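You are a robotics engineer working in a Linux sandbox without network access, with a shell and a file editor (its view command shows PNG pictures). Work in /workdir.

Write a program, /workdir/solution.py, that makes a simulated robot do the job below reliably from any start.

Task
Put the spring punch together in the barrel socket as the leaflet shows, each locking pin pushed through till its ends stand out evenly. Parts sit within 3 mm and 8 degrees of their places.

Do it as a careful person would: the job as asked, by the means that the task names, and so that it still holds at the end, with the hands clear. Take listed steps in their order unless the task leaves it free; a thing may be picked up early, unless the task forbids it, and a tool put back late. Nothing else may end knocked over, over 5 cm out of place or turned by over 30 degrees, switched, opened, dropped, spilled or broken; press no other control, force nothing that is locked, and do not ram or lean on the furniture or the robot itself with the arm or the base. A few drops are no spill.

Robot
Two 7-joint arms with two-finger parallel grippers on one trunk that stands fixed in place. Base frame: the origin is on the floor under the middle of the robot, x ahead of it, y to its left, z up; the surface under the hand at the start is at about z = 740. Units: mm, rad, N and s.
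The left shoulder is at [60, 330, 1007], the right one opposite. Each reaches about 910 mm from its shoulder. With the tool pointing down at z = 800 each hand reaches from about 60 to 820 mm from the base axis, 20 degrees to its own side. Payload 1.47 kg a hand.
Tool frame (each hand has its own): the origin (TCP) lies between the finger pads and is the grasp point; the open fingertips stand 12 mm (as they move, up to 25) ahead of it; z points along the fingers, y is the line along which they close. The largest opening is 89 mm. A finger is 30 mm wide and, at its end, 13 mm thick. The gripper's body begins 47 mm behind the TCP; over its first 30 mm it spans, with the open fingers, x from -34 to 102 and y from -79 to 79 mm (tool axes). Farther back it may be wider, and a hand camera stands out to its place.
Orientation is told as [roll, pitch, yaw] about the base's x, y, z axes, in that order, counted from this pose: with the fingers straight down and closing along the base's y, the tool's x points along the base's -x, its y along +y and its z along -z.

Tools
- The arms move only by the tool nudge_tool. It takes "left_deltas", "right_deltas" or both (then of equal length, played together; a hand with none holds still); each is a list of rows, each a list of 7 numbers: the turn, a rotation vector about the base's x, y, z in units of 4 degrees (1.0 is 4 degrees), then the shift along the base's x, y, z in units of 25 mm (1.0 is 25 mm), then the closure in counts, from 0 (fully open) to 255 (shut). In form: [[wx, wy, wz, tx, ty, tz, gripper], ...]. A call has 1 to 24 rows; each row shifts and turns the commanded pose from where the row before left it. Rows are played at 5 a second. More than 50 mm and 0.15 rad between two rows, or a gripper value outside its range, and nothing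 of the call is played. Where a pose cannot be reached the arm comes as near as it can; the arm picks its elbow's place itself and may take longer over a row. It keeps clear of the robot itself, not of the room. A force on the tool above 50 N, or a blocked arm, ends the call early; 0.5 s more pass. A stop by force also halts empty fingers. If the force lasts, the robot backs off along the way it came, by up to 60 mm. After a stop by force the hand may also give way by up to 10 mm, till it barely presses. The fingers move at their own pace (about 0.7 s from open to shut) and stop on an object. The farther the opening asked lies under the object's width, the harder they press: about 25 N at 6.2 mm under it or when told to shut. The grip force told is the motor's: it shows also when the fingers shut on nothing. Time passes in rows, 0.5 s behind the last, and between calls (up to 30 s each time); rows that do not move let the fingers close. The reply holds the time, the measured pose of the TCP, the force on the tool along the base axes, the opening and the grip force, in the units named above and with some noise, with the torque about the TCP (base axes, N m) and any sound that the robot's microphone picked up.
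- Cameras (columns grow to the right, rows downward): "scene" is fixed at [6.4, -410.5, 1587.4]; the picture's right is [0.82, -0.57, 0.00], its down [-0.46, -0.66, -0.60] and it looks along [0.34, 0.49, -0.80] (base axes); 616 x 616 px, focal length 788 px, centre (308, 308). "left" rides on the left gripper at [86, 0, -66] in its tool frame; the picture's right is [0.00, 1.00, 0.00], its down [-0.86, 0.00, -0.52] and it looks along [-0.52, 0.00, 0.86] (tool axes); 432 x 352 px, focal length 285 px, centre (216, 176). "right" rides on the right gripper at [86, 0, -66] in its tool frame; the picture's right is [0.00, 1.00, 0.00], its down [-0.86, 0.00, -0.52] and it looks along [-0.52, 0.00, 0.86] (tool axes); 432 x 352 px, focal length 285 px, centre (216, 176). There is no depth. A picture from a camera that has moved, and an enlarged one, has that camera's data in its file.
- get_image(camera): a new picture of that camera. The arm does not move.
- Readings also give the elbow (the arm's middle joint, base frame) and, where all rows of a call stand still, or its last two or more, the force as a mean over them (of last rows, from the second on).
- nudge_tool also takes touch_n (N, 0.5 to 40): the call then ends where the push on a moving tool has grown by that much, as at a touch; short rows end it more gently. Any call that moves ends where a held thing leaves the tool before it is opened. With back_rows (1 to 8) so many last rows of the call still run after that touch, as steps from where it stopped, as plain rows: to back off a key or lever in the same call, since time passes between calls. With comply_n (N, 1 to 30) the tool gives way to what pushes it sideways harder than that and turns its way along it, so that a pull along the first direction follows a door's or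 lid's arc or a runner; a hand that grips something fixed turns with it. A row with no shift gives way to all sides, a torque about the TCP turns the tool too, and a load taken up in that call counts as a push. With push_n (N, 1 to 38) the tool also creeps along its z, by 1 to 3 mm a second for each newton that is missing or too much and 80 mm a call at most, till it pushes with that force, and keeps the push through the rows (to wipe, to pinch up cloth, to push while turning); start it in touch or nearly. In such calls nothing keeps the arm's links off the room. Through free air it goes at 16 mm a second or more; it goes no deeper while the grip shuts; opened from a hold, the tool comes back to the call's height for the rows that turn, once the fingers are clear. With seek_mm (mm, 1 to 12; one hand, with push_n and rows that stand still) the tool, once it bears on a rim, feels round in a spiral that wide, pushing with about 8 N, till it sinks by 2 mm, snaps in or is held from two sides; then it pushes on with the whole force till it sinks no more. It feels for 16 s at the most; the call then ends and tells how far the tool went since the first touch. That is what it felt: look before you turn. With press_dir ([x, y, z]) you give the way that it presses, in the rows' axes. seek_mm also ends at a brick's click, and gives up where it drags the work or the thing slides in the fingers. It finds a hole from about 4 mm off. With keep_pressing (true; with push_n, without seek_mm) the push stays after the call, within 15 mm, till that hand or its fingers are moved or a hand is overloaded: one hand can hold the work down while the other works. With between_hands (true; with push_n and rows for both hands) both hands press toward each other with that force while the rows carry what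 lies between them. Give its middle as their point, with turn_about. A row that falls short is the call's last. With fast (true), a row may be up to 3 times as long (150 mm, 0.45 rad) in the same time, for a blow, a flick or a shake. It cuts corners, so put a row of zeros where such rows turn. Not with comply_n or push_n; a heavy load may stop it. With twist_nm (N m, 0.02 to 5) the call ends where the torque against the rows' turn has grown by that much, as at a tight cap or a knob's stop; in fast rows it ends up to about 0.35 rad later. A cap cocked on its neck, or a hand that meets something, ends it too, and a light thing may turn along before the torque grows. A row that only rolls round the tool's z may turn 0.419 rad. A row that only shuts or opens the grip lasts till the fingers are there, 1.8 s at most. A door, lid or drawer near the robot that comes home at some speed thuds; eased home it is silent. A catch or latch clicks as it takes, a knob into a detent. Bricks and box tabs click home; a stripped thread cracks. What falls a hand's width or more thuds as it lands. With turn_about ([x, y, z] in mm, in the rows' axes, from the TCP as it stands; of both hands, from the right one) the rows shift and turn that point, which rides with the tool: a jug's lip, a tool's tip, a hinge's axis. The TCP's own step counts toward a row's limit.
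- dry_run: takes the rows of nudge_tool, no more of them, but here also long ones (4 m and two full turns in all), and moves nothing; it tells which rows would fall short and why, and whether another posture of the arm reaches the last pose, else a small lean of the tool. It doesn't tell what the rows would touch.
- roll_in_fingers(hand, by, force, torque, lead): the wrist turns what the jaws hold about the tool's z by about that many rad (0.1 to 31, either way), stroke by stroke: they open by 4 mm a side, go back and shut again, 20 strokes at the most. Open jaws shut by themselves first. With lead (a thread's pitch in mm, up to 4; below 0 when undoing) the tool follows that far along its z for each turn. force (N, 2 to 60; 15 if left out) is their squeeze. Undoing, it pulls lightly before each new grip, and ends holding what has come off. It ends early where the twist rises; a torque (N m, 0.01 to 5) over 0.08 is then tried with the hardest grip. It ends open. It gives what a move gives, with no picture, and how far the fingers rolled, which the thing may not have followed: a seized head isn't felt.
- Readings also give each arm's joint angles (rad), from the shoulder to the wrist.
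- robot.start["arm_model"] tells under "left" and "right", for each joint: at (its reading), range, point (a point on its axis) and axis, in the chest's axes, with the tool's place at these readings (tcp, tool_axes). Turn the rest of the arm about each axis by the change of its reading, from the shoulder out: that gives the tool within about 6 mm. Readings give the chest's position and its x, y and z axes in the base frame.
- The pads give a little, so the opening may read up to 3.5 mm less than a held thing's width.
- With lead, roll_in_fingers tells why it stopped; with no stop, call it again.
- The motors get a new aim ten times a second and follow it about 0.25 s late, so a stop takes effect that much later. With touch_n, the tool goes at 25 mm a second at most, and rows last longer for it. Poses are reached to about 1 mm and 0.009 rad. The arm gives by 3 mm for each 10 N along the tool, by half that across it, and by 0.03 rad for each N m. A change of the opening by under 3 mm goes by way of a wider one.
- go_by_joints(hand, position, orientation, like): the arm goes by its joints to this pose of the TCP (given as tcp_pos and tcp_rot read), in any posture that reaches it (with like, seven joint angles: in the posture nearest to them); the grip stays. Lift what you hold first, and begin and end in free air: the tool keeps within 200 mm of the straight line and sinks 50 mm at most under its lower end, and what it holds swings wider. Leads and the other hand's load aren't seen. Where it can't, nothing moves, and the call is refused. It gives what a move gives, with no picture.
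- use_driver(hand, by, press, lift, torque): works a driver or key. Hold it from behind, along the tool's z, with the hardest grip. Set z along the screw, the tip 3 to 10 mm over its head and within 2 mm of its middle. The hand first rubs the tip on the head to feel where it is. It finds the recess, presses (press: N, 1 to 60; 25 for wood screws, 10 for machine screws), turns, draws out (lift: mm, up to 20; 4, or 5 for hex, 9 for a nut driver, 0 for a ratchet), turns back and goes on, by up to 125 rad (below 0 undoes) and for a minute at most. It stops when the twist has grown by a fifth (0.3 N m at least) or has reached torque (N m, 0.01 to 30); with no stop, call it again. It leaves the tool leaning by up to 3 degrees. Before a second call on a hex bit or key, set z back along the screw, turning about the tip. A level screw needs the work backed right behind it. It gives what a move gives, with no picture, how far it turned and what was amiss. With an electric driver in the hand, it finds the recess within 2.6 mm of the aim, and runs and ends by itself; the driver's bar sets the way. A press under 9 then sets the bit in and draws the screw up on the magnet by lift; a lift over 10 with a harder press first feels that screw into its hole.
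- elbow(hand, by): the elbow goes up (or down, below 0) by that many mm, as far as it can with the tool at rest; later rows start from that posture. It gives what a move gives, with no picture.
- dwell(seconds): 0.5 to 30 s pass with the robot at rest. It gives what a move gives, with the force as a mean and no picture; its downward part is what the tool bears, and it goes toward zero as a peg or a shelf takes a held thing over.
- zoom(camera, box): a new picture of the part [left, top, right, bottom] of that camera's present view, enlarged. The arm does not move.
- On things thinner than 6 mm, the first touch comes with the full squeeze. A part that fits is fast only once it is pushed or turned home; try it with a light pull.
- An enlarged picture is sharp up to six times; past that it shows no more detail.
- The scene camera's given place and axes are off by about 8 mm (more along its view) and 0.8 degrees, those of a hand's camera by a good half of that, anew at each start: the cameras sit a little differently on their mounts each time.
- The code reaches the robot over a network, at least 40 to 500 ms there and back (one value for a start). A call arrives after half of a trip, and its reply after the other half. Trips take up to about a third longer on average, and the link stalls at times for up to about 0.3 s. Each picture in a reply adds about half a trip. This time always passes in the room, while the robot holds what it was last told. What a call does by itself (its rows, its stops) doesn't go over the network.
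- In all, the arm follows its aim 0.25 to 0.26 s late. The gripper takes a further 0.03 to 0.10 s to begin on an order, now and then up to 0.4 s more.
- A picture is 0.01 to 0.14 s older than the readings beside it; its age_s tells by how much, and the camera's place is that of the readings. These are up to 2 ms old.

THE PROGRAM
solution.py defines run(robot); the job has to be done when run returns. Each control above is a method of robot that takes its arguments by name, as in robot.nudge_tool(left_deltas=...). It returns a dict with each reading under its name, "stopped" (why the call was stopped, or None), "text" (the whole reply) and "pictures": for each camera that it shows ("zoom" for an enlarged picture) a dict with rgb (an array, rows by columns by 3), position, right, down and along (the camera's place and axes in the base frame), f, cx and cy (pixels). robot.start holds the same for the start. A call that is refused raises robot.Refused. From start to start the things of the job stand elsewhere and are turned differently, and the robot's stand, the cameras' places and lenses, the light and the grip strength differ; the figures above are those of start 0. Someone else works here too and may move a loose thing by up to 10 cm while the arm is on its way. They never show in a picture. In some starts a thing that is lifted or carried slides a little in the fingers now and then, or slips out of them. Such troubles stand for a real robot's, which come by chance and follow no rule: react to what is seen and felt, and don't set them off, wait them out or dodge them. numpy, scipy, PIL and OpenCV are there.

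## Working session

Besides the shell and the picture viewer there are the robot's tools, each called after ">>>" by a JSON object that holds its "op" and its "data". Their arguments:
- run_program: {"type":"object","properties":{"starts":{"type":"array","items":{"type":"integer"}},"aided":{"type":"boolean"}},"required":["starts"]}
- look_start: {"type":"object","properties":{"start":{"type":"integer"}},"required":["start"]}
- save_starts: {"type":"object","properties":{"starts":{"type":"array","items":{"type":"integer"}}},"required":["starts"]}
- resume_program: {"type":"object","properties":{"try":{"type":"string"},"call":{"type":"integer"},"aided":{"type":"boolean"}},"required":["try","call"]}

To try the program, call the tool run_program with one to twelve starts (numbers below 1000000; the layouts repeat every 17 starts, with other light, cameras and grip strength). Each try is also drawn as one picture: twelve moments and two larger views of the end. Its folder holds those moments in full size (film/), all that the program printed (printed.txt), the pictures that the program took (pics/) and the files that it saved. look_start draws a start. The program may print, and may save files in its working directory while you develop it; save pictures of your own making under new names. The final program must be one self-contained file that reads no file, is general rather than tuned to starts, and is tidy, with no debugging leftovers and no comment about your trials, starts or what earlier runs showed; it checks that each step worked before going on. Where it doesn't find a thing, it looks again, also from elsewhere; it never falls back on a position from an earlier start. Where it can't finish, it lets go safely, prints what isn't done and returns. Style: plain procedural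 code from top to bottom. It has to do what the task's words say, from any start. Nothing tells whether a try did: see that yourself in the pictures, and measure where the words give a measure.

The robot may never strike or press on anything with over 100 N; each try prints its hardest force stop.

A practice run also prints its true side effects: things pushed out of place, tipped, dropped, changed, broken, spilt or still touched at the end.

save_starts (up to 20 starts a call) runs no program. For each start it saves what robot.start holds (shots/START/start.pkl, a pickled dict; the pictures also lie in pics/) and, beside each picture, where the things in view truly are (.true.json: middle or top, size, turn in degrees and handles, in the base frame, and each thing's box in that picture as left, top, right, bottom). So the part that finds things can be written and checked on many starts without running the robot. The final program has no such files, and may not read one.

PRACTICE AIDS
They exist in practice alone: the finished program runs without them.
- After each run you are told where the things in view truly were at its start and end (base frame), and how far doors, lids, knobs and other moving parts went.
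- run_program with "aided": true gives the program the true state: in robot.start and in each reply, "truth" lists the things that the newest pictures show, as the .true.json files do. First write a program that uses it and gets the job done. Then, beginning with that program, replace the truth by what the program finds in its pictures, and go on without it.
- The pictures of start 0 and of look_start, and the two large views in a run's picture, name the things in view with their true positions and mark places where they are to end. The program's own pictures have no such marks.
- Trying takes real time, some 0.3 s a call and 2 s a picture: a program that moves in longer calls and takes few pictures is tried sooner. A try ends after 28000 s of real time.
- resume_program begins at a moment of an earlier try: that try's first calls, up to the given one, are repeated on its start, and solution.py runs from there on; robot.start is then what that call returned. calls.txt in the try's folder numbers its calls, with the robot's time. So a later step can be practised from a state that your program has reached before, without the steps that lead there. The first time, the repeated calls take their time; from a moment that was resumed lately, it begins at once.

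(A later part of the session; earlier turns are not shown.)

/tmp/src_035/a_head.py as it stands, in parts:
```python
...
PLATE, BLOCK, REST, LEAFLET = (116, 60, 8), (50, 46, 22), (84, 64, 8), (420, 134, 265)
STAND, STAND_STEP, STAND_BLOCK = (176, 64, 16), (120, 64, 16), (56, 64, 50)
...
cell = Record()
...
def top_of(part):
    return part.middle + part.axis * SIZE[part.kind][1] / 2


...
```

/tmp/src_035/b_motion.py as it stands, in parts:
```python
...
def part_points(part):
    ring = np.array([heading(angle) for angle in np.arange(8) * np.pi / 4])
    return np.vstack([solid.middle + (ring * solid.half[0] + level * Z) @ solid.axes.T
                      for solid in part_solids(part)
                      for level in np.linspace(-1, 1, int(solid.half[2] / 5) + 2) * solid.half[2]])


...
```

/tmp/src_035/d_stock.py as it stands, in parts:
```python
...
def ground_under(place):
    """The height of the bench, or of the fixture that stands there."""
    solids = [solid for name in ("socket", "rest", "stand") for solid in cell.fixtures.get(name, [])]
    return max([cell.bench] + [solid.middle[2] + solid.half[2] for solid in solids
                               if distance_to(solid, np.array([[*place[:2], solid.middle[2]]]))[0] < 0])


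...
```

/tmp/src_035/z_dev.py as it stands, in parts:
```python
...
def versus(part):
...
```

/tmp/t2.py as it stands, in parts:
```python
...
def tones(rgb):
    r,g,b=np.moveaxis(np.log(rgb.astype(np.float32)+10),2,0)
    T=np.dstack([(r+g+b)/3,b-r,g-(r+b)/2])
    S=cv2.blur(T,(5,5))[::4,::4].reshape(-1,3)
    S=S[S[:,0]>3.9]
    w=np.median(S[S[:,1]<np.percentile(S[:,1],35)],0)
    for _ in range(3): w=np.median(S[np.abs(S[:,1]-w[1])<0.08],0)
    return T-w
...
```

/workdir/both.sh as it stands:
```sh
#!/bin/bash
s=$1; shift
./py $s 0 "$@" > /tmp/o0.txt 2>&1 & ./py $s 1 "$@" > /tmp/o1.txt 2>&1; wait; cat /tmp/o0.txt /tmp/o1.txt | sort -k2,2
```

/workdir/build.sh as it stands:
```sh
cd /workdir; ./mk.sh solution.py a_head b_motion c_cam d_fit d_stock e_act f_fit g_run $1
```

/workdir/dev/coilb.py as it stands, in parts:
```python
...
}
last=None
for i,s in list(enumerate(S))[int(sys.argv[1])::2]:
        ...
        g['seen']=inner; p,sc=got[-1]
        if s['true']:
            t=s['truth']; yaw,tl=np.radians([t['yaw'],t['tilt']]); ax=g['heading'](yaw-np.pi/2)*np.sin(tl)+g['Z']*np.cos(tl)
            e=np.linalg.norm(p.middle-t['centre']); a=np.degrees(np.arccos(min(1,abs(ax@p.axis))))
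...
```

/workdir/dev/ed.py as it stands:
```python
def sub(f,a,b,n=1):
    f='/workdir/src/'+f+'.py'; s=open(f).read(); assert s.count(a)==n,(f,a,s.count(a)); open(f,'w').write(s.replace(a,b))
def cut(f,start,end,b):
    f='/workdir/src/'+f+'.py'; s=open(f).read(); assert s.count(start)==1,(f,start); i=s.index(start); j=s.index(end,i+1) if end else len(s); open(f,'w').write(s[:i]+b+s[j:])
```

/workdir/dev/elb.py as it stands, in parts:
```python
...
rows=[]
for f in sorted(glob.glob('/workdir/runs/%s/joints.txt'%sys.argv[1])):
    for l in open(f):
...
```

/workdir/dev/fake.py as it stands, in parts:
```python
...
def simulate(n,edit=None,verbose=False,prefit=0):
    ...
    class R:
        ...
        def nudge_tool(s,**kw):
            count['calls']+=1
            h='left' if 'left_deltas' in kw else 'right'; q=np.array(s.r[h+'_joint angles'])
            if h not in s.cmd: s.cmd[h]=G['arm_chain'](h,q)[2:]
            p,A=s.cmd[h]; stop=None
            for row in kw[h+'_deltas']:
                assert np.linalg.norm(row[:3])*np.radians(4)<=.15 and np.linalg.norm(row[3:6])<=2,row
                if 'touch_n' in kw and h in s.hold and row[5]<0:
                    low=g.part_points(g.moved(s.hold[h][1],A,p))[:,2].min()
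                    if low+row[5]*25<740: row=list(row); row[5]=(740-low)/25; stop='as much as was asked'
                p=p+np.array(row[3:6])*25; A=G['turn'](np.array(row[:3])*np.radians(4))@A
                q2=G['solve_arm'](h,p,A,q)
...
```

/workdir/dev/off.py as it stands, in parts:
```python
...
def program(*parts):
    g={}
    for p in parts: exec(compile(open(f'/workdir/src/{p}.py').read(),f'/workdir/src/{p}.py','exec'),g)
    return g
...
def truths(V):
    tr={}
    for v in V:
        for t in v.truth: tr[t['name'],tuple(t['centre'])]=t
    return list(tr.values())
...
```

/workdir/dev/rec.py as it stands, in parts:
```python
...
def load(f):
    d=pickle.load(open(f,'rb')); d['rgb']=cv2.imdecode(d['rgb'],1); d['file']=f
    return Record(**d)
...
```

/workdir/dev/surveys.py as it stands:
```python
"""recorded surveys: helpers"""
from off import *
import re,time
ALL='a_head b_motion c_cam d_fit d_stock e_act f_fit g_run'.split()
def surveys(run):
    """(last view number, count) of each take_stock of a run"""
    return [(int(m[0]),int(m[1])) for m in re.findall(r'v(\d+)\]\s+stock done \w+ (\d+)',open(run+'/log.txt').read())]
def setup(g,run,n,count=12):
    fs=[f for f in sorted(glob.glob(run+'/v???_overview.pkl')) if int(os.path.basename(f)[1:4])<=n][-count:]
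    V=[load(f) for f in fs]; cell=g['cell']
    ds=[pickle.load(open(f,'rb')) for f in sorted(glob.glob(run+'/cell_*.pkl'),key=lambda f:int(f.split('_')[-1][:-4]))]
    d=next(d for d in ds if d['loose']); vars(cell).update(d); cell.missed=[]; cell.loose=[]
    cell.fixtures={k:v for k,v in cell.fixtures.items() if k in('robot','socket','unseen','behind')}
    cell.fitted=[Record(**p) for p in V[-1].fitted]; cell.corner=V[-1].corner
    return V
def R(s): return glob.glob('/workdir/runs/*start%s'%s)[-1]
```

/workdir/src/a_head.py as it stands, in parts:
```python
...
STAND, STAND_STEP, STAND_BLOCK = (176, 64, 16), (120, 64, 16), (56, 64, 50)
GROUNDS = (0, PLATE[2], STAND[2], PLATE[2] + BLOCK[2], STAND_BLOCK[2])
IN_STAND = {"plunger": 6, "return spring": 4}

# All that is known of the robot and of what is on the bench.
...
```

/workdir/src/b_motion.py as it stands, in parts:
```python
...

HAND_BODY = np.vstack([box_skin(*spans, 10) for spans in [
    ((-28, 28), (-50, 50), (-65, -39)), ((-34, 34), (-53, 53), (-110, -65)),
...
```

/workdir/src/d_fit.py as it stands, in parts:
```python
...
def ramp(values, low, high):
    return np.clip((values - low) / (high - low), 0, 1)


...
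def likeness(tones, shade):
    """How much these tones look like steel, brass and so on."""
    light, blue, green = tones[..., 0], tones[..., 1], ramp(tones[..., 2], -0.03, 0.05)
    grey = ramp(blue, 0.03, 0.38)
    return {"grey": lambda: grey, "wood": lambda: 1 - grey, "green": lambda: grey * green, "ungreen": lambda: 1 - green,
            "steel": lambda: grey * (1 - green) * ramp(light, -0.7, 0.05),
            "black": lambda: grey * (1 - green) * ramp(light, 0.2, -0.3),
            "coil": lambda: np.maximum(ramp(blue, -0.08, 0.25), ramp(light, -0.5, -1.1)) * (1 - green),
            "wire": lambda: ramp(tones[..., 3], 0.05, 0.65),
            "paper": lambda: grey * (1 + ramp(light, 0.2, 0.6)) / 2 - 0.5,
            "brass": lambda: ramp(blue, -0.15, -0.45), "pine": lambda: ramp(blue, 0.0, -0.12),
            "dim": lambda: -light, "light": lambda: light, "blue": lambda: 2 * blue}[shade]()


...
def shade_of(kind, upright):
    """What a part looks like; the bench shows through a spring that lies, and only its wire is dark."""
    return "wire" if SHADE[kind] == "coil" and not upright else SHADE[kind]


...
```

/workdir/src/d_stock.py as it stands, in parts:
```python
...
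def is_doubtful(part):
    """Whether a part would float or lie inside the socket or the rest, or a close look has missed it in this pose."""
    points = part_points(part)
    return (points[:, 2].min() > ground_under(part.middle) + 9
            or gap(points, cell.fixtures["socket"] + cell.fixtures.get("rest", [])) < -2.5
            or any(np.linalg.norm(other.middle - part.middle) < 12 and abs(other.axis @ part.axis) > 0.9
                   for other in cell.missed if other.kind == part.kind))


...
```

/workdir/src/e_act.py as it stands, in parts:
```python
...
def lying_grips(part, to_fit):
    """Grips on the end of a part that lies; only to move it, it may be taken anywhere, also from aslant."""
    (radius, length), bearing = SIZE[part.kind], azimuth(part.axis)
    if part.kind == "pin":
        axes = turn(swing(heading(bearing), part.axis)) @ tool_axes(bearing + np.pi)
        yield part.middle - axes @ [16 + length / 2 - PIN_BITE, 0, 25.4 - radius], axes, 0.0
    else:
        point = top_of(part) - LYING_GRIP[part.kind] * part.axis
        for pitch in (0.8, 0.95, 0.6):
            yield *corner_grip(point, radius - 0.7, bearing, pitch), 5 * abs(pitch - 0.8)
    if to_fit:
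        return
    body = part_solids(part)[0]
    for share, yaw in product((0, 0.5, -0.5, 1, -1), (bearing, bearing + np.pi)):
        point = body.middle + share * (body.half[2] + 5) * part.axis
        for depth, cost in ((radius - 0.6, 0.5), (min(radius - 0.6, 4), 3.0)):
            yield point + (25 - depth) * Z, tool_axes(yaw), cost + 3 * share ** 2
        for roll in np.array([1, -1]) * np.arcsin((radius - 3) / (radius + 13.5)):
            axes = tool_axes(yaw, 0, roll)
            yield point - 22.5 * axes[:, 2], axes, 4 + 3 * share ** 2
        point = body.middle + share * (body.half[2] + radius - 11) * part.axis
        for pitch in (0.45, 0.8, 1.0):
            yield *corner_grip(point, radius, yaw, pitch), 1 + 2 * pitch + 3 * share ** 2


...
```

```bash
cd /workdir; for n in A B C; do echo $n $(grep -c "$n !" /tmp/wire1.txt); done; grep "!" /tmp/wire1.txt; wc -l /tmp/wire1.txt; cat > dev/tight4.py <<'E'
from surveys import *
for spec in sys.argv[1:]:
    run,n,kind=spec.split(':'); run=glob.glob('/workdir/runs/'+run)[-1]
    g=program(*ALL); cell=g['cell']
    vars(cell).update(pickle.load(open(f'{run}/cell_{int(n):03d}.pkl','rb'))); cell.inland=np.full(g['PLAN_SIZE'],100.); cell.attempt=1
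    cell.reading={h+'_joint angles':g['posture_for'](h,g['parking_place'](h),g['tool_axes'](g['SIDE'][h]*1.6)) for h in g['HANDS']}
    part=[p for p in cell.loose if p.kind==kind][0]; print(spec); L=[]
    for hand,place,axes,way,c in g['shoves'](part):
        body=np.array([g['room_at'](hand,place+s*way,axes,g['obstacles']()) for s in np.linspace(0,1,4)])
        f=np.array([g['gap'](place+s*way+g['finger_points'](0)@axes.T+3*g['Z'],g['obstacles']([part])) for s in np.linspace(0,1,4)])
        L.append((min(body.min()-3,f.min()),hand,place,axes[:,2],axes[:,1],way,body.round(1),f.round(1)))
    for l in sorted(L,key=lambda l:-l[0])[:8]: print('  %.1f'%l[0],*l[1:])
E
./py dev/tight4.py 034_start253:411:"return spring" > /tmp/a.txt & ./py dev/tight4.py 034_start249:501:"return spring"; wait; cat /tmp/a.txt
```

```text
A 5
B 4
C 4
ret start174:55  A !129/0.13 | B    6/0.15 | C    1/0.17 (390.0, 105.0, 745.0)
ret start178:55  A !  8/0.26 | B !  8/0.32 | C ! 12/0.40 (390.0, 108.0, 761.0)
ret start180:55  A !  9/0.26 | B    1/0.30 | C    2/0.32 (392.0, 68.0, 761.0)
out start190:86  A    1/0.08 | B ! 73/0.09 | C    2/0.08 (382.0, -157.0, 752.0)
ret start192:65  A    1/0.30 | B    1/0.32 | C !  9/0.29 (389.0, 105.0, 754.0)
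ret start221:107 A    2/0.29 | B !  9/0.33 | C    3/0.39 (395.0, 155.0, 761.0)
ret start236:73  A ! 11/0.18 | B    1/0.32 | C ! 11/0.25 (418.0, 83.0, 755.0)
ret start240:123 A ! 11/0.12 | B    2/0.14 | C    2/0.16 (450.0, 99.0, 745.0)
out start242:104 A    3/0.15 | B    8/0.13 | C !  8/0.20 (496.0, 252.0, 752.0)
ret start243:85  A    2/0.19 | B ! 19/0.20 | C    2/0.20 (442.0, 50.0, 761.0)
53 /tmp/wire1.txt
034_start249:501:return spring
  -1.9 left [332.92  66.65 769.81] [ 0.16  0.43 -0.89] [0.58 0.69 0.43] [ 23.9  -65.79   0.  ] [24.7 17.2  6.9  3.4] [16.9 11.9  3.9 -1.9]
  -1.9 left [332.92  66.65 769.81] [ 0.16  0.43 -0.89] [-0.58 -0.69 -0.43] [ 23.9  -65.79   0.  ] [11.7 17.2  6.9  3.4] [16.9 11.9  3.9 -1.9]
  -2.3 right [335.24  69.59 772.26] [ 0.52 -0.28 -0.81] [0.85 0.31 0.43] [ 23.9  -65.79   0.  ] [12.7  7.6  0.7  5.5] [18.9 10.8  5.  -0.7]
  -2.4 right [362.98 -21.17 769.81] [ 0.23 -0.39 -0.89] [ 0.69 -0.58  0.43] [-13.66  37.6    0.  ] [1.5 1.2 5.2 9.5] [-0.7 -2.4  0.8  4.1]
  -2.4 right [362.98 -21.17 769.81] [ 0.23 -0.39 -0.89] [-0.69  0.58 -0.43] [-13.66  37.6    0.  ] [1.5 1.2 5.2 9.5] [-0.7 -2.4  0.8  4.1]
  -3.1 left [366.36 -30.48 769.81] [-0.07  0.45 -0.89] [0.16 0.89 0.43] [-13.66  37.6    0.  ] [ 1.1 -0.1 -0.  -0. ] [-0.5 -0.5  2.7  6. ]
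  -3.1 left [366.36 -30.48 769.81] [-0.07  0.45 -0.89] [-0.16 -0.89 -0.43] [-13.66  37.6    0.  ] [ 1.1 -0.1 -0.  -0. ] [-0.5 -0.5  2.7  6. ]
  -3.1 right [366.36 -30.48 769.81] [-0.07  0.45 -0.89] [-0.16 -0.89 -0.43] [-13.66  37.6    0.  ] [ 1.1 -0.1 -0.  -0. ] [-0.5 -0.5  2.7  6. ]
034_start253:411:return spring
  -4.0 left [403.15 -11.78 769.81] [ 0.43 -0.16 -0.89] [ 0.9  -0.02  0.43] [-39.99   0.82   0.  ] [-1. -1. -1. -1.] [-1.7 -1.4 -0.   1.1]
  -4.0 right [409.37 -13.29 769.81] [ 0.45  0.08 -0.89] [0.79 0.43 0.43] [-39.99   0.82   0.  ] [-1. -1. -1. -1.] [ 2.8 -1.7 -3.7 -2.2]
  -4.0 left [403.15 -11.78 769.81] [ 0.43 -0.16 -0.89] [-0.9   0.02 -0.43] [-39.99   0.82   0.  ] [-1. -1. -1. -1.] [-1.7 -1.4 -0.   1.1]
  -4.0 right [409.37 -13.29 769.81] [ 0.45  0.08 -0.89] [-0.79 -0.43 -0.43] [-39.99   0.82   0.  ] [-1. -1. -1. -1.] [ 2.8 -1.7 -3.7 -2.2]
  -4.0 right [313.05  -5.21 769.81] [ 0.16  0.43 -0.89] [0.02 0.9  0.43] [39.99 -0.82  0.  ] [-1. -1. -1. -1.] [ 3.  -0.4 -1.9 -3.4]
  -4.0 right [314.71  -6.43 772.26] [ 0.44  0.38 -0.81] [0.02 0.9  0.43] [39.99 -0.82  0.  ] [-1. -1. -1. -1.] [ 4.3  1.4 -1.  -3. ]
  -4.0 right [313.96  -8.59 769.58] [-0.08 -0.13 -0.99] [-0.86  0.52  0.  ] [39.99 -0.82  0.  ] [-1. -1. -1. -1.] [10.9  4.1 -1.1 -2.6]
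  -4.0 left [315.07  -9.98 769.81] [ 0.43 -0.16 -0.89] [-0.9   0.02 -0.43] [39.99 -0.82  0.  ] [-1. -1. -1. -1.] [8.9 4.9 3.4 2. ]
```

```bash
cd /workdir; ./py - <<'E'
s=open('/workdir/dev/coilb.py').read()
i=s.index('VAR={'); j=s.index('last=None')
s=s[:i]+"""R_=g['ramp']
VAR={'A':(None,lambda t:R_(t[...,3],.05,.65)),
'B':(None,lambda t:R_(t[...,3],.05,.65)+.25*(t[...,1]-1.2*t[...,0])),
'C':(None,lambda t:R_(t[...,3],.05,.65)+.5*(t[...,1]-1.2*t[...,0])),
'D':(None,lambda t:R_(t[...,3],.05,.65)+.5*t[...,1]),
'E':(None,lambda t:R_(t[...,3],.03,.45)),
'F':(None,lambda t:R_(t[...,3],.05,.65)+t[...,1]),
}
"""+s[j:]
s=s.replace("if s['true']:\n","if s['true'] and s['truth']['tilt']>100: o+=' | %s %4.1f    %.2f'%(nm,np.linalg.norm(p.middle-s['truth']['centre']),sc)\n        elif s['true']:\n")
open('/workdir/dev/coilb.py','w').write(s)
E
./both.sh dev/coilb.py ABCDEF > /tmp/cb.txt; sort /tmp/cb.txt | grep "^F\|!\| 247\| 236:1\| 0\.1. "; for n in A B C D E F; do echo $n $(grep "^T" /tmp/cb.txt | grep -c "$n!") $(grep "^F" /tmp/cb.txt | grep -c "$n!"); done
```

```text
F 000 170:106 ret | A         0.02 | B         0.03 | C         0.06 | D         0.03 | E         0.03 | F         0.04
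F 001 170:126 ret | A         0.04 | B!        0.12 | C         0.03 | D         0.06 | E         0.08 | F         0.08
F 003 173:190 out | A         0.02 | B         0.05 | C         0.11 | D         0.03 | E         0.05 | F         0.05
F 014 184:230 out | A         0.05 | B         0.02 | C         0.04 | D         0.03 | E         0.08 | F         0.05
F 019 196:079 ret | A         0.00 | B         0.03 | C         0.05 | D         0.00 | E         0.00 | F         0.00
F 020 196:180 ret | A         0.00 | B         0.01 | C         0.02 | D         0.00 | E         0.00 | F         0.00
F 022 201:301 out | A         0.02 | B         0.03 | C         0.03 | D         0.02 | E         0.02 | F         0.04
F 032 223:147 out | A         0.00 | B         0.01 | C         0.02 | D         0.00 | E         0.00 | F         0.00
F 033 223:204 out | A         0.00 | B         0.01 | C         0.01 | D         0.00 | E         0.00 | F         0.00
F 050 233:071 ret | A         0.00 | B         0.00 | C         0.01 | D         0.00 | E         0.00 | F         0.00
F 051 233:087 ret | A         0.00 | B         0.02 | C         0.05 | D         0.00 | E         0.00 | F         0.00
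F 052 233:103 ret | A         0.00 | B         0.04 | C         0.08 | D         0.00 | E         0.00 | F         0.00
F 053 233:132 ret | A         0.01 | B         0.03 | C         0.04 | D         0.04 | E         0.01 | F         0.07
F 054 233:160 ret | A         0.06 | B         0.08 | C         0.09 | D         0.07 | E         0.09 | F         0.04
F 055 233:201 ret | A         0.00 | B         0.02 | C         0.03 | D         0.00 | E         0.00 | F         0.00
F 076 240:140 ret | A         0.00 | B         0.05 | C         0.10 | D         0.00 | E         0.00 | F         0.00
F 077 240:157 ret | A         0.00 | B         0.04 | C         0.12 | D         0.00 | E         0.00 | F         0.00
F 078 240:174 ret | A         0.05 | B         0.10 | C!        0.15 | D         0.06 | E         0.03 | F         0.08
F 079 240:190 ret | A         0.00 | B         0.06 | C         0.10 | D         0.00 | E         0.00 | F         0.00
F 080 240:207 ret | A         0.00 | B         0.05 | C         0.10 | D         0.00 | E         0.00 | F         0.00
F 081 240:240 ret | A         0.00 | B         0.05 | C         0.10 | D         0.00 | E         0.00 | F         0.00
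F 090 247:095 ret | A         0.00 | B         0.01 | C         0.03 | D         0.00 | E         0.00 | F         0.00
F 092 247:128 ret | A         0.00 | B         0.01 | C         0.07 | D         0.00 | E         0.00 | F         0.00
F 095 247:208 ret | A         0.00 | B         0.02 | C         0.03 | D         0.00 | E         0.00 | F         0.00
T 002 173:057 ret | A! 4.1  0 0.42 | B! 4.1  0 0.51 | C! 4.1  0 0.59 | D! 4.1  0 0.40 | E! 4.1  0 0.39 | F! 4.1  0 0.38
T 005 178:104 ret | A! 4.1  0 0.27 | B! 4.1  0 0.33 | C! 4.1  0 0.36 | D! 4.1  0 0.27 | E! 4.1  0 0.22 | F! 4.2  0 0.27
T 006 179:074 ret | A! 4.1  1 0.13 | B! 4.1  1 0.15 | C! 4.1  1 0.16 | D! 4.1  1 0.15 | E! 4.2  1 0.13 | F! 4.1  1 0.16
T 007 179:090 ret | A! 3.3  1 0.55 | B! 4.1  1 0.10 | C! 4.1  1 0.12 | D! 4.1  1 0.09 | E! 4.1  1 0.06 | F! 4.1  1 0.09
T 009 180:056 ret | A! 3.3  2 0.50 | B! 3.4  2 0.57 | C! 3.5  3 0.64 | D! 3.2  2 0.50 | E! 3.4  3 0.52 | F! 4.1  1 0.18
T 010 180:072 ret | A! 4.5  0 0.16 | B! 4.5  0 0.19 | C! 4.5  0 0.23 | D! 4.4  0 0.18 | E! 4.4  0 0.17 | F! 4.3  0 0.20
T 011 180:104 ret | A! 4.2  0 0.25 | B! 4.2  1 0.24 | C! 4.2  1 0.26 | D! 4.3  0 0.30 | E! 4.3  1 0.31 | F! 4.3  0 0.32
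T 012 180:124 ret | A! 4.4  1 0.29 | B! 4.4  1 0.33 | C! 4.4  1 0.37 | D! 4.4  1 0.30 | E! 4.4  1 0.32 | F! 4.3  2 0.30
T 013 180:140 ret | A! 4.7  0 0.34 | B! 4.8  0 0.41 | C! 4.8  0 0.43 | D! 4.6  1 0.32 | E! 4.8  0 0.40 | F! 4.7  1 0.37
T 016 190:238 out | A  0.4  0 0.37 | B  0.4  0 0.46 | C  0.4  0 0.56 | D  0.3  0 0.41 | E  0.1  0 0.51 | F  0.3  0 0.45
T 023 202:061 ret | A  0.1  0 0.46 | B  0.0  0 0.53 | C  0.1  0 0.60 | D  0.1  0 0.47 | E  0.3  0 0.49 | F  0.3  0 0.50
T 034 224:056 ret | A  0.3  1 0.56 | B  0.4  1 0.65 | C  0.4  1 0.75 | D  0.3  1 0.59 | E  0.1  1 0.44 | F  0.3  1 0.59
T 036 224:124 out | A  1.4  0 0.21 | B  1.4  0 0.27 | C  1.4  0 0.34 | D  1.4  0 0.22 | E  1.3  0 0.18 | F  1.4  0 0.23
T 059 236:106 ret | A  0.7    0.52 | B  0.7    0.58 | C  0.6    0.63 | D  0.7    0.53 | E  0.8    0.43 | F  0.8    0.54
T 060 236:170 out | A  0.6  1 0.67 | B  0.6  1 0.79 | C  0.6  1 0.91 | D  0.6  1 0.65 | E  0.6  1 0.63 | F  0.6  1 0.62
T 061 236:173 out | A  1.1  2 0.60 | B  1.1  2 0.72 | C  1.0  2 0.84 | D  1.1  2 0.59 | E  1.0  2 0.54 | F  1.1  2 0.56
T 062 236:176 out | A  1.3  2 0.55 | B! 0.9 12 0.66 | C! 0.9 12 0.77 | D! 1.1 10 0.52 | E! 0.9 11 0.51 | F! 1.2 10 0.51
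T 063 236:179 out | A  0.6  1 0.59 | B  0.6  1 0.73 | C  0.6  1 0.85 | D  0.6  1 0.58 | E  0.6  1 0.54 | F  0.6  1 0.57
T 064 236:182 out | A  1.3  1 0.65 | B  1.3  1 0.77 | C  1.3  1 0.89 | D  1.3  1 0.62 | E  1.3  1 0.60 | F  1.3  1 0.59
T 085 243:090 ret | A  0.3  2 0.65 | B  0.4  1 0.78 | C  0.4  2 0.92 | D  0.3  2 0.64 | E  0.1  2 0.75 | F  0.3  2 0.62
T 089 247:078 ret | A  0.9    0.24 | B  0.9    0.28 | C  1.0    0.31 | D  0.9    0.26 | E  0.9    0.22 | F  0.9    0.27
T 091 247:112 ret | A  1.8    0.36 | B  1.8    0.39 | C  1.8    0.42 | D  1.7    0.36 | E  1.4    0.35 | F  1.7    0.36
T 093 247:160 ret | A  0.7    0.34 | B  0.8    0.36 | C  0.8    0.40 | D  0.7    0.34 | E  0.6    0.30 | F  0.7    0.32
T 094 247:176 ret | A  8.7    0.03 | B  8.5    0.04 | C  8.8    0.07 | D  9.0    0.01 | E  8.8    0.03 | F  8.7    0.01
A 9 0
B 10 1
C 10 1
D 10 0
E 10 0
F 10 0
```

```bash
cd /workdir; ./py - <<'E'
from ed import *
sub('d_fit','"wire": lambda: ramp(tones[..., 3], 0.05, 0.65),','"wire": lambda: ramp(tones[..., 3], 0.05, 0.65) + (blue - light) / 4,')
sub('d_fit','the bench shows through a spring that lies, and only its wire is dark.','the bench shows through a spring that lies, so that only its wire tells.')
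from surveys import *
run='/workdir/runs/034_start249'; g=program(*ALL); cell=g['cell']
vars(cell).update(pickle.load(open(run+'/cell_439.pkl','rb')))
part=[p for p in cell.loose if p.kind=='return spring'][0]
for l in open(run+'/joints.txt'):
    w=l.split()
    if 431<=int(w[0])<=440:
        j=np.array(w[3:10],float); _,_,tcp,tool=g['arm_chain']('left',j)
        f=tcp+g['finger_points'](24)@tool.T
        print(w[0],w[1],w[2][:40],tcp,tool[:,2],tool[:,1],'low %.1f'%f[:,2].min(),'part %.1f'%g['gap'](f,g['part_solids'](part)),'stand %.1f'%g['gap'](f,cell.fixtures['stand']),'body %.1f'%g['gap'](tcp+g['HAND_BODY']@tool.T,g['obstacles']()))
E
ls runs/034_start249/pics | tr '\n' ' ' | cut -c1-1500
```

```text
432 nudge_tool play<play<set_opening<pick_up<outer<move [343.78  50.29 818.8 ] [ 0.1   0.04 -0.99] [-0.93 -0.36 -0.11] low 792.0 part 44.8 stand 7.8 body 13.8
433 dwell rest<settle<pick_up<outer<move_aside<tak [343.78  50.29 818.8 ] [ 0.1   0.04 -0.99] [-0.93 -0.36 -0.11] low 792.0 part 44.8 stand 7.8 body 13.8
434 nudge_tool play<play<slide<settle<pick_up<outer<mov [347.13  51.72 819.99] [ 0.1   0.04 -0.99] [-0.93 -0.34 -0.11] low 793.3 part 45.1 stand 7.5 body 12.9
435 dwell rest<settle<pick_up<outer<move_aside<tak [347.13  51.72 819.99] [ 0.1   0.04 -0.99] [-0.93 -0.34 -0.11] low 793.3 part 45.1 stand 7.5 body 12.9
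436 nudge_tool play<play<slide<<genexpr><creep<outer<pi [346.94  51.08 803.3 ] [ 0.1   0.04 -0.99] [-0.94 -0.34 -0.11] low 776.5 part 29.1 stand 1.1 body 11.5
437 nudge_tool play<play<slide<<genexpr><creep<outer<pi [346.78  51.16 788.43] [ 0.1   0.04 -0.99] [-0.94 -0.34 -0.11] low 761.6 part 15.7 stand 1.3 body 11.6
438 nudge_tool play<play<slide<<genexpr><creep<outer<pi [347.73  48.89 777.95] [ 0.1   0.04 -0.99] [-0.94 -0.34 -0.11] low 751.1 part 8.1 stand -0.7 body 9.1
439 nudge_tool play<play<slide<<genexpr><creep<outer<pi [346.45  49.82 776.23] [ 0.1   0.04 -0.99] [-0.94 -0.34 -0.11] low 749.4 part 8.1 stand 0.2 body 8.7
440 dwell rest<clear_hands<persist<persist<run<run [346.45  49.82 776.23] [ 0.1   0.04 -0.99] [-0.94 -0.34 -0.11] low 749.4 part 8.1 stand 0.2 body 8.7
000_left.json 000_left.png 000_right.json 000_right.png 000_scene.json 000_scene.png 011_left.json 011_left.png 015_left.json 015_left.png 019_left.json 019_left.png 022_left.json 022_left.png 026_left.json 026_left.png 030_left.json 030_left.png 037_right.json 037_right.png 041_right.json 041_right.png 045_right.json 045_right.png 049_right.json 049_right.png 052_right.json 052_right.png 056_right.json 056_right.png 060_zoom.json 060_zoom.png 064_zoom.json 064_zoom.png 067_zoom.json 067_zoom.png 071_zoom.json 071_zoom.png 074_zoom.json 074_zoom.png 081_zoom.json 081_zoom.png 085_zoom.json 085_zoom.png 088_zoom.json 088_zoom.png 096_zoom.json 096_zoom.png 099_zoom.json 099_zoom.png 103_zoom.json 103_zoom.png 106_zoom.json 106_zoom.png 110_zoom.json 110_zoom.png 113_zoom.json 113_zoom.png 117_zoom.json 117_zoom.png 120_zoom.json 120_zoom.png 124_zoom.json 124_zoom.png 127_zoom.json 127_zoom.png 132_zoom.json 132_zoom.png 143_zoom.json 143_zoom.png 146_zoom.json 146_zoom.png 150_zoom.json 150_zoom.png 158_left.json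 158_left.png 161_left.json 161_left.png 164_left.json 164_left.png 167_left.json 167_left.png 171_left.json 171_left.png 174_left.json 174_left.png 180_right.json 180_right.png 184_right.json 184_right.png 187_right.json 187_right.png 190_right.json 190_right.png 193_right.json 193_right.png 197_right.json 197_right.png 203_zoom.json 203_zoom.png 206_zoom.json 206_zoom.png 209_zoom.json 209_zoom.png 221_zoom.json 221_zoom.png 232_zoom.json 232_zoom.png 235_zoom.json 
```

```bash
cd /workdir; cat > /tmp/t1.py <<'E'
from surveys import *
run='/workdir/runs/034_start241'
for n in [(236,263,281),(298,316,346)][int(sys.argv[1])]:
    g=program(*ALL); cell=g['cell']; V=setup(g,run,n); tr=truths(V); cell.attempt=2
    g['GROUNDS']=g['GROUNDS']+(70,)
    inner=g['find_part']
    class Done(Exception): pass
    def fp(V,kd):
        p=inner(V,kd); print('a',n,kd,p and (p.middle,p.axis,versus(p,tr)[0],np.sort([g['seen'](p,[v]) for v in V])[-4:].mean(),g['is_doubtful'](p))); raise Done
    g['find_part']=fp
    try: g['take_stock'](V)
    except Done: pass
E
./both.sh /tmp/t1.py
```

```text
a 236 plunger (array([368.05, -55.89, 818.11]), array([-0.61, -0.7 ,  0.37]), array([ 7.05,  4.11, -0.89]), np.float64(0.17330483152900206), np.True_)
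a 263 plunger (array([382.41, -17.26, 846.16]), array([0., 0., 1.]), array([21.41, 42.74, 27.16]), np.float64(0.06197465616748936), False)
a 281 plunger (array([ 188.81, -249.37,  758.43]), array([ 0.05, -1.  , -0.04]), array([-172.19, -189.37,  -60.57]), np.float64(0.08153657042975869), False)
a 298 plunger (array([197.9,  40.8, 810. ]), array([0., 0., 1.]), array([-163.1,  100.8,   -9. ]), np.float64(0.08871826264404684), False)
a 316 plunger (array([ 202.64, -150.66,  810.  ]), array([0., 0., 1.]), array([-158.36,  -90.66,   -9.  ]), np.float64(0.07344182303276547), False)
a 346 plunger (array([365.24, -58.71, 821.29]), array([-0.61, -0.7 ,  0.37]), array([4.24, 1.29, 2.29]), np.float64(0.1921842286132439), np.True_)
```

```bash
cd /workdir; ./py - <<'E'
from ed import *
sub('a_head','''GROUNDS = (0, PLATE[2], STAND[2], PLATE[2] + BLOCK[2], STAND_BLOCK[2])
IN_STAND = {"plunger": 6, "return spring": 4}
''','''
# The heights at which a part may rest, the last for one that has fallen across two things; its foot's in the stand.
GROUNDS = (0, PLATE[2], STAND[2], PLATE[2] + BLOCK[2], STAND_BLOCK[2], 70)
IN_STAND = {"plunger": 6, "return spring": 4}
''')
sub('d_stock','''    points = part_points(part)
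    return (points[:, 2].min() > ground_under(part.middle) + 9
''','''    points, top = part_points(part), top_of(part)
    return (points[:, 2].min() > max(map(ground_under, (top, part.middle, 2 * part.middle - top))) + 9
''')
E
sed -i "/g\['GROUNDS'\]=/d" /tmp/t1.py; ./both.sh /tmp/t1.py; cat dev/fake.py | head -60
```

```text
a 236 plunger (array([368.05, -55.89, 818.11]), array([-0.61, -0.7 ,  0.37]), array([ 7.05,  4.11, -0.89]), np.float64(0.17330483152900206), False)
a 263 plunger (array([365.73, -58.73, 819.91]), array([-0.61, -0.71,  0.35]), array([4.73, 1.27, 0.91]), np.float64(0.17077905473834112), False)
a 281 plunger (array([ 188.81, -249.37,  758.43]), array([ 0.05, -1.  , -0.04]), array([-172.19, -189.37,  -60.57]), np.float64(0.08153657042975869), False)
a 298 plunger (array([369.25, -53.66, 818.74]), array([-0.61, -0.72,  0.32]), array([ 8.25,  6.34, -0.26]), np.float64(0.12596349052968733), False)
a 316 plunger (array([ 202.64, -150.66,  810.  ]), array([0., 0., 1.]), array([-158.36,  -90.66,   -9.  ]), np.float64(0.07344182303276547), False)
a 346 plunger (array([365.24, -58.71, 821.29]), array([-0.61, -0.7 ,  0.37]), array([4.24, 1.29, 2.29]), np.float64(0.1921842286132439), False)
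"""kinematic stand-in of the robot for planner tests: ./py dev/fake.py layouts   (perception is stubbed by the truth)"""
import sys,pickle,json,glob,os,numpy as np,time,cv2
sys.path.insert(0,'/workdir/dev'); from lay import things
np.set_printoptions(precision=1,suppress=True,linewidth=200)
PARTS='a_head b_motion c_cam d_fit d_stock e_act f_fit g_run'.split()
NAMES = {"drilled barrel": "barrel", "return spring": "return spring", "pointed plunger": "plunger","locking pin": "pin", "outer spring": "outer spring", "brass collar": "collar"}
def simulate(n,edit=None,verbose=False,prefit=0):
    os.chdir('/workdir'); G={}
    for p in PARTS: exec(compile(open(f'/workdir/src/{p}.py').read(),f'/workdir/src/{p}.py','exec'),G)
    g=type('g',(),{k:staticmethod(v) if callable(v) else v for k,v in G.items() if k[0]!='_'}); cell=G['cell']; Z=g.Z
    d=pickle.load(open(f'shots/{n}/start.pkl','rb')); d['arm_model']=eval(open('runs/002_start1/printed.txt').read().split('\n')[1])
    T=[t for t in things(n) if abs(t['centre'][1])<480]; W=[]
    for t in T:
        if t['name'] in NAMES:
            kind=NAMES[t['name']]; yaw,tilt=np.radians([t['yaw'],t['tilt']])
            axis=g.heading(yaw) if kind=='pin' else g.heading(yaw-np.pi/2)*np.sin(tilt)+Z*np.cos(tilt)
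            if kind=='collar' and t['tilt']>8: axis=g.heading(np.radians(-68))*np.sin(tilt)+Z*np.cos(tilt)
            p=g.grounded.__call__ if 0 else g.new_part(kind,np.array(t['centre'],float),axis,g.heading(yaw) if kind in g.DRILLED and tilt<.5 else None)
            if not any(q.kind==kind and np.linalg.norm(q.middle-p.middle)<3 for q in W): W.append(p)
    c=np.array([t for t in T if t['name']=='pin rest'][0]['centre'],float); socket=np.array([c[0]-9.7,c[1]+150.4,740])
    if edit: edit(g,W,socket)
    count=dict(calls=0,pics=0,nolook=0)
    class R:
        class Refused(Exception): pass
        start=d
        def __init__(s): s.r={k:v for k,v in d.items() if k!='pictures'}; s.r['text']=''; s.cmd={}; s.hold={}
        def pic(s,key):
            count['pics']+=1; return {'pictures':{key:dict(rgb=np.zeros((2,2,3),np.uint8),f=285,cx=216,cy=176)}}
        def get_image(s,camera): return s.pic(camera)
        def zoom(s,camera,box): assert 0<=box[0]<box[2]<=432 and 0<=box[1]<box[3]<=352,box; return s.pic('zoom')
        def dwell(s,seconds): s.r['time_s']+=seconds+.3; count['calls']+=1; return dict(s.r)
        def go_by_joints(s,hand,position,orientation,like):
            s.r[hand+'_joint angles']=like; s.cmd.pop(hand,None); s.r['time_s']+=3; count['calls']+=1; return dict(s.r)
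        def nudge_tool(s,**kw):
            count['calls']+=1
            h='left' if 'left_deltas' in kw else 'right'; q=np.array(s.r[h+'_joint angles'])
            if h not in s.cmd: s.cmd[h]=G['arm_chain'](h,q)[2:]
            p,A=s.cmd[h]; stop=None
            for row in kw[h+'_deltas']:
                assert np.linalg.norm(row[:3])*np.radians(4)<=.15 and np.linalg.norm(row[3:6])<=2,row
                if 'touch_n' in kw and h in s.hold and row[5]<0:
                    low=g.part_points(g.moved(s.hold[h][1],A,p))[:,2].min()
                    if low+row[5]*25<740: row=list(row); row[5]=(740-low)/25; stop='as much as was asked'
                p=p+np.array(row[3:6])*25; A=G['turn'](np.array(row[:3])*np.radians(4))@A
                q2=G['solve_arm'](h,p,A,q)
                if not G['within_limits'](h,q2,0): print('  FAKE: short',h,p,q2)
                if q2 is not None: q=q2
                s.r['time_s']+=.2
                if stop: break
            s.r['time_s']+=.9
            s.cmd[h]=(p,A); s.r[h+'_joint angles']=q.tolist(); w=max(0,88.9-.35*row[6])
            if row[6]<255:
                if h in s.hold:
                    t=s.hold.pop(h)[0]; u=g.grounded(t,8); t.middle,t.axis=u.middle,u.axis
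                    if g.is_tall(t) and t.bore is None: t.bore=g.heading(1.)
            elif h not in s.hold and s.r[h+'_grip_width']>1:
                for t in sorted(W,key=lambda t:-g.SIZE[t.kind][0]):
                    k=g.in_tool(t,p,A)
                    if min(g.distance_to(so,np.array([[x,0,z] for x in(-15,-12,0,12) for z in (15,22,24)])).min() for so in g.part_solids(k))<1:
                        s.hold[h]=(t,k); break
```

```bash
cd /workdir; sed -i 's/^DROPS = .*/DROPS = {"barrel": .15, "return spring": 1, "plunger": .5, "pin": .15, "outer spring": .6, "collar": .15}/' src/z_dev.py; ./build.sh z_dev; ./py -c "import solution"; T=900 ./py dev/fake.py 0 2 4 6 2>&1 | tail -8
```

```text
The punch is assembled.
  cpu 21 t 746 {'calls': 431, 'pics': 78, 'nolook': 0}
#### layout 6
  cal views 7
  set down barrel [200.  210.   42.5]
  set down pin [80.  90.1  3. ]
The punch is assembled.
  cpu 42 t 828 {'calls': 488, 'pics': 87, 'nolook': 0}
```

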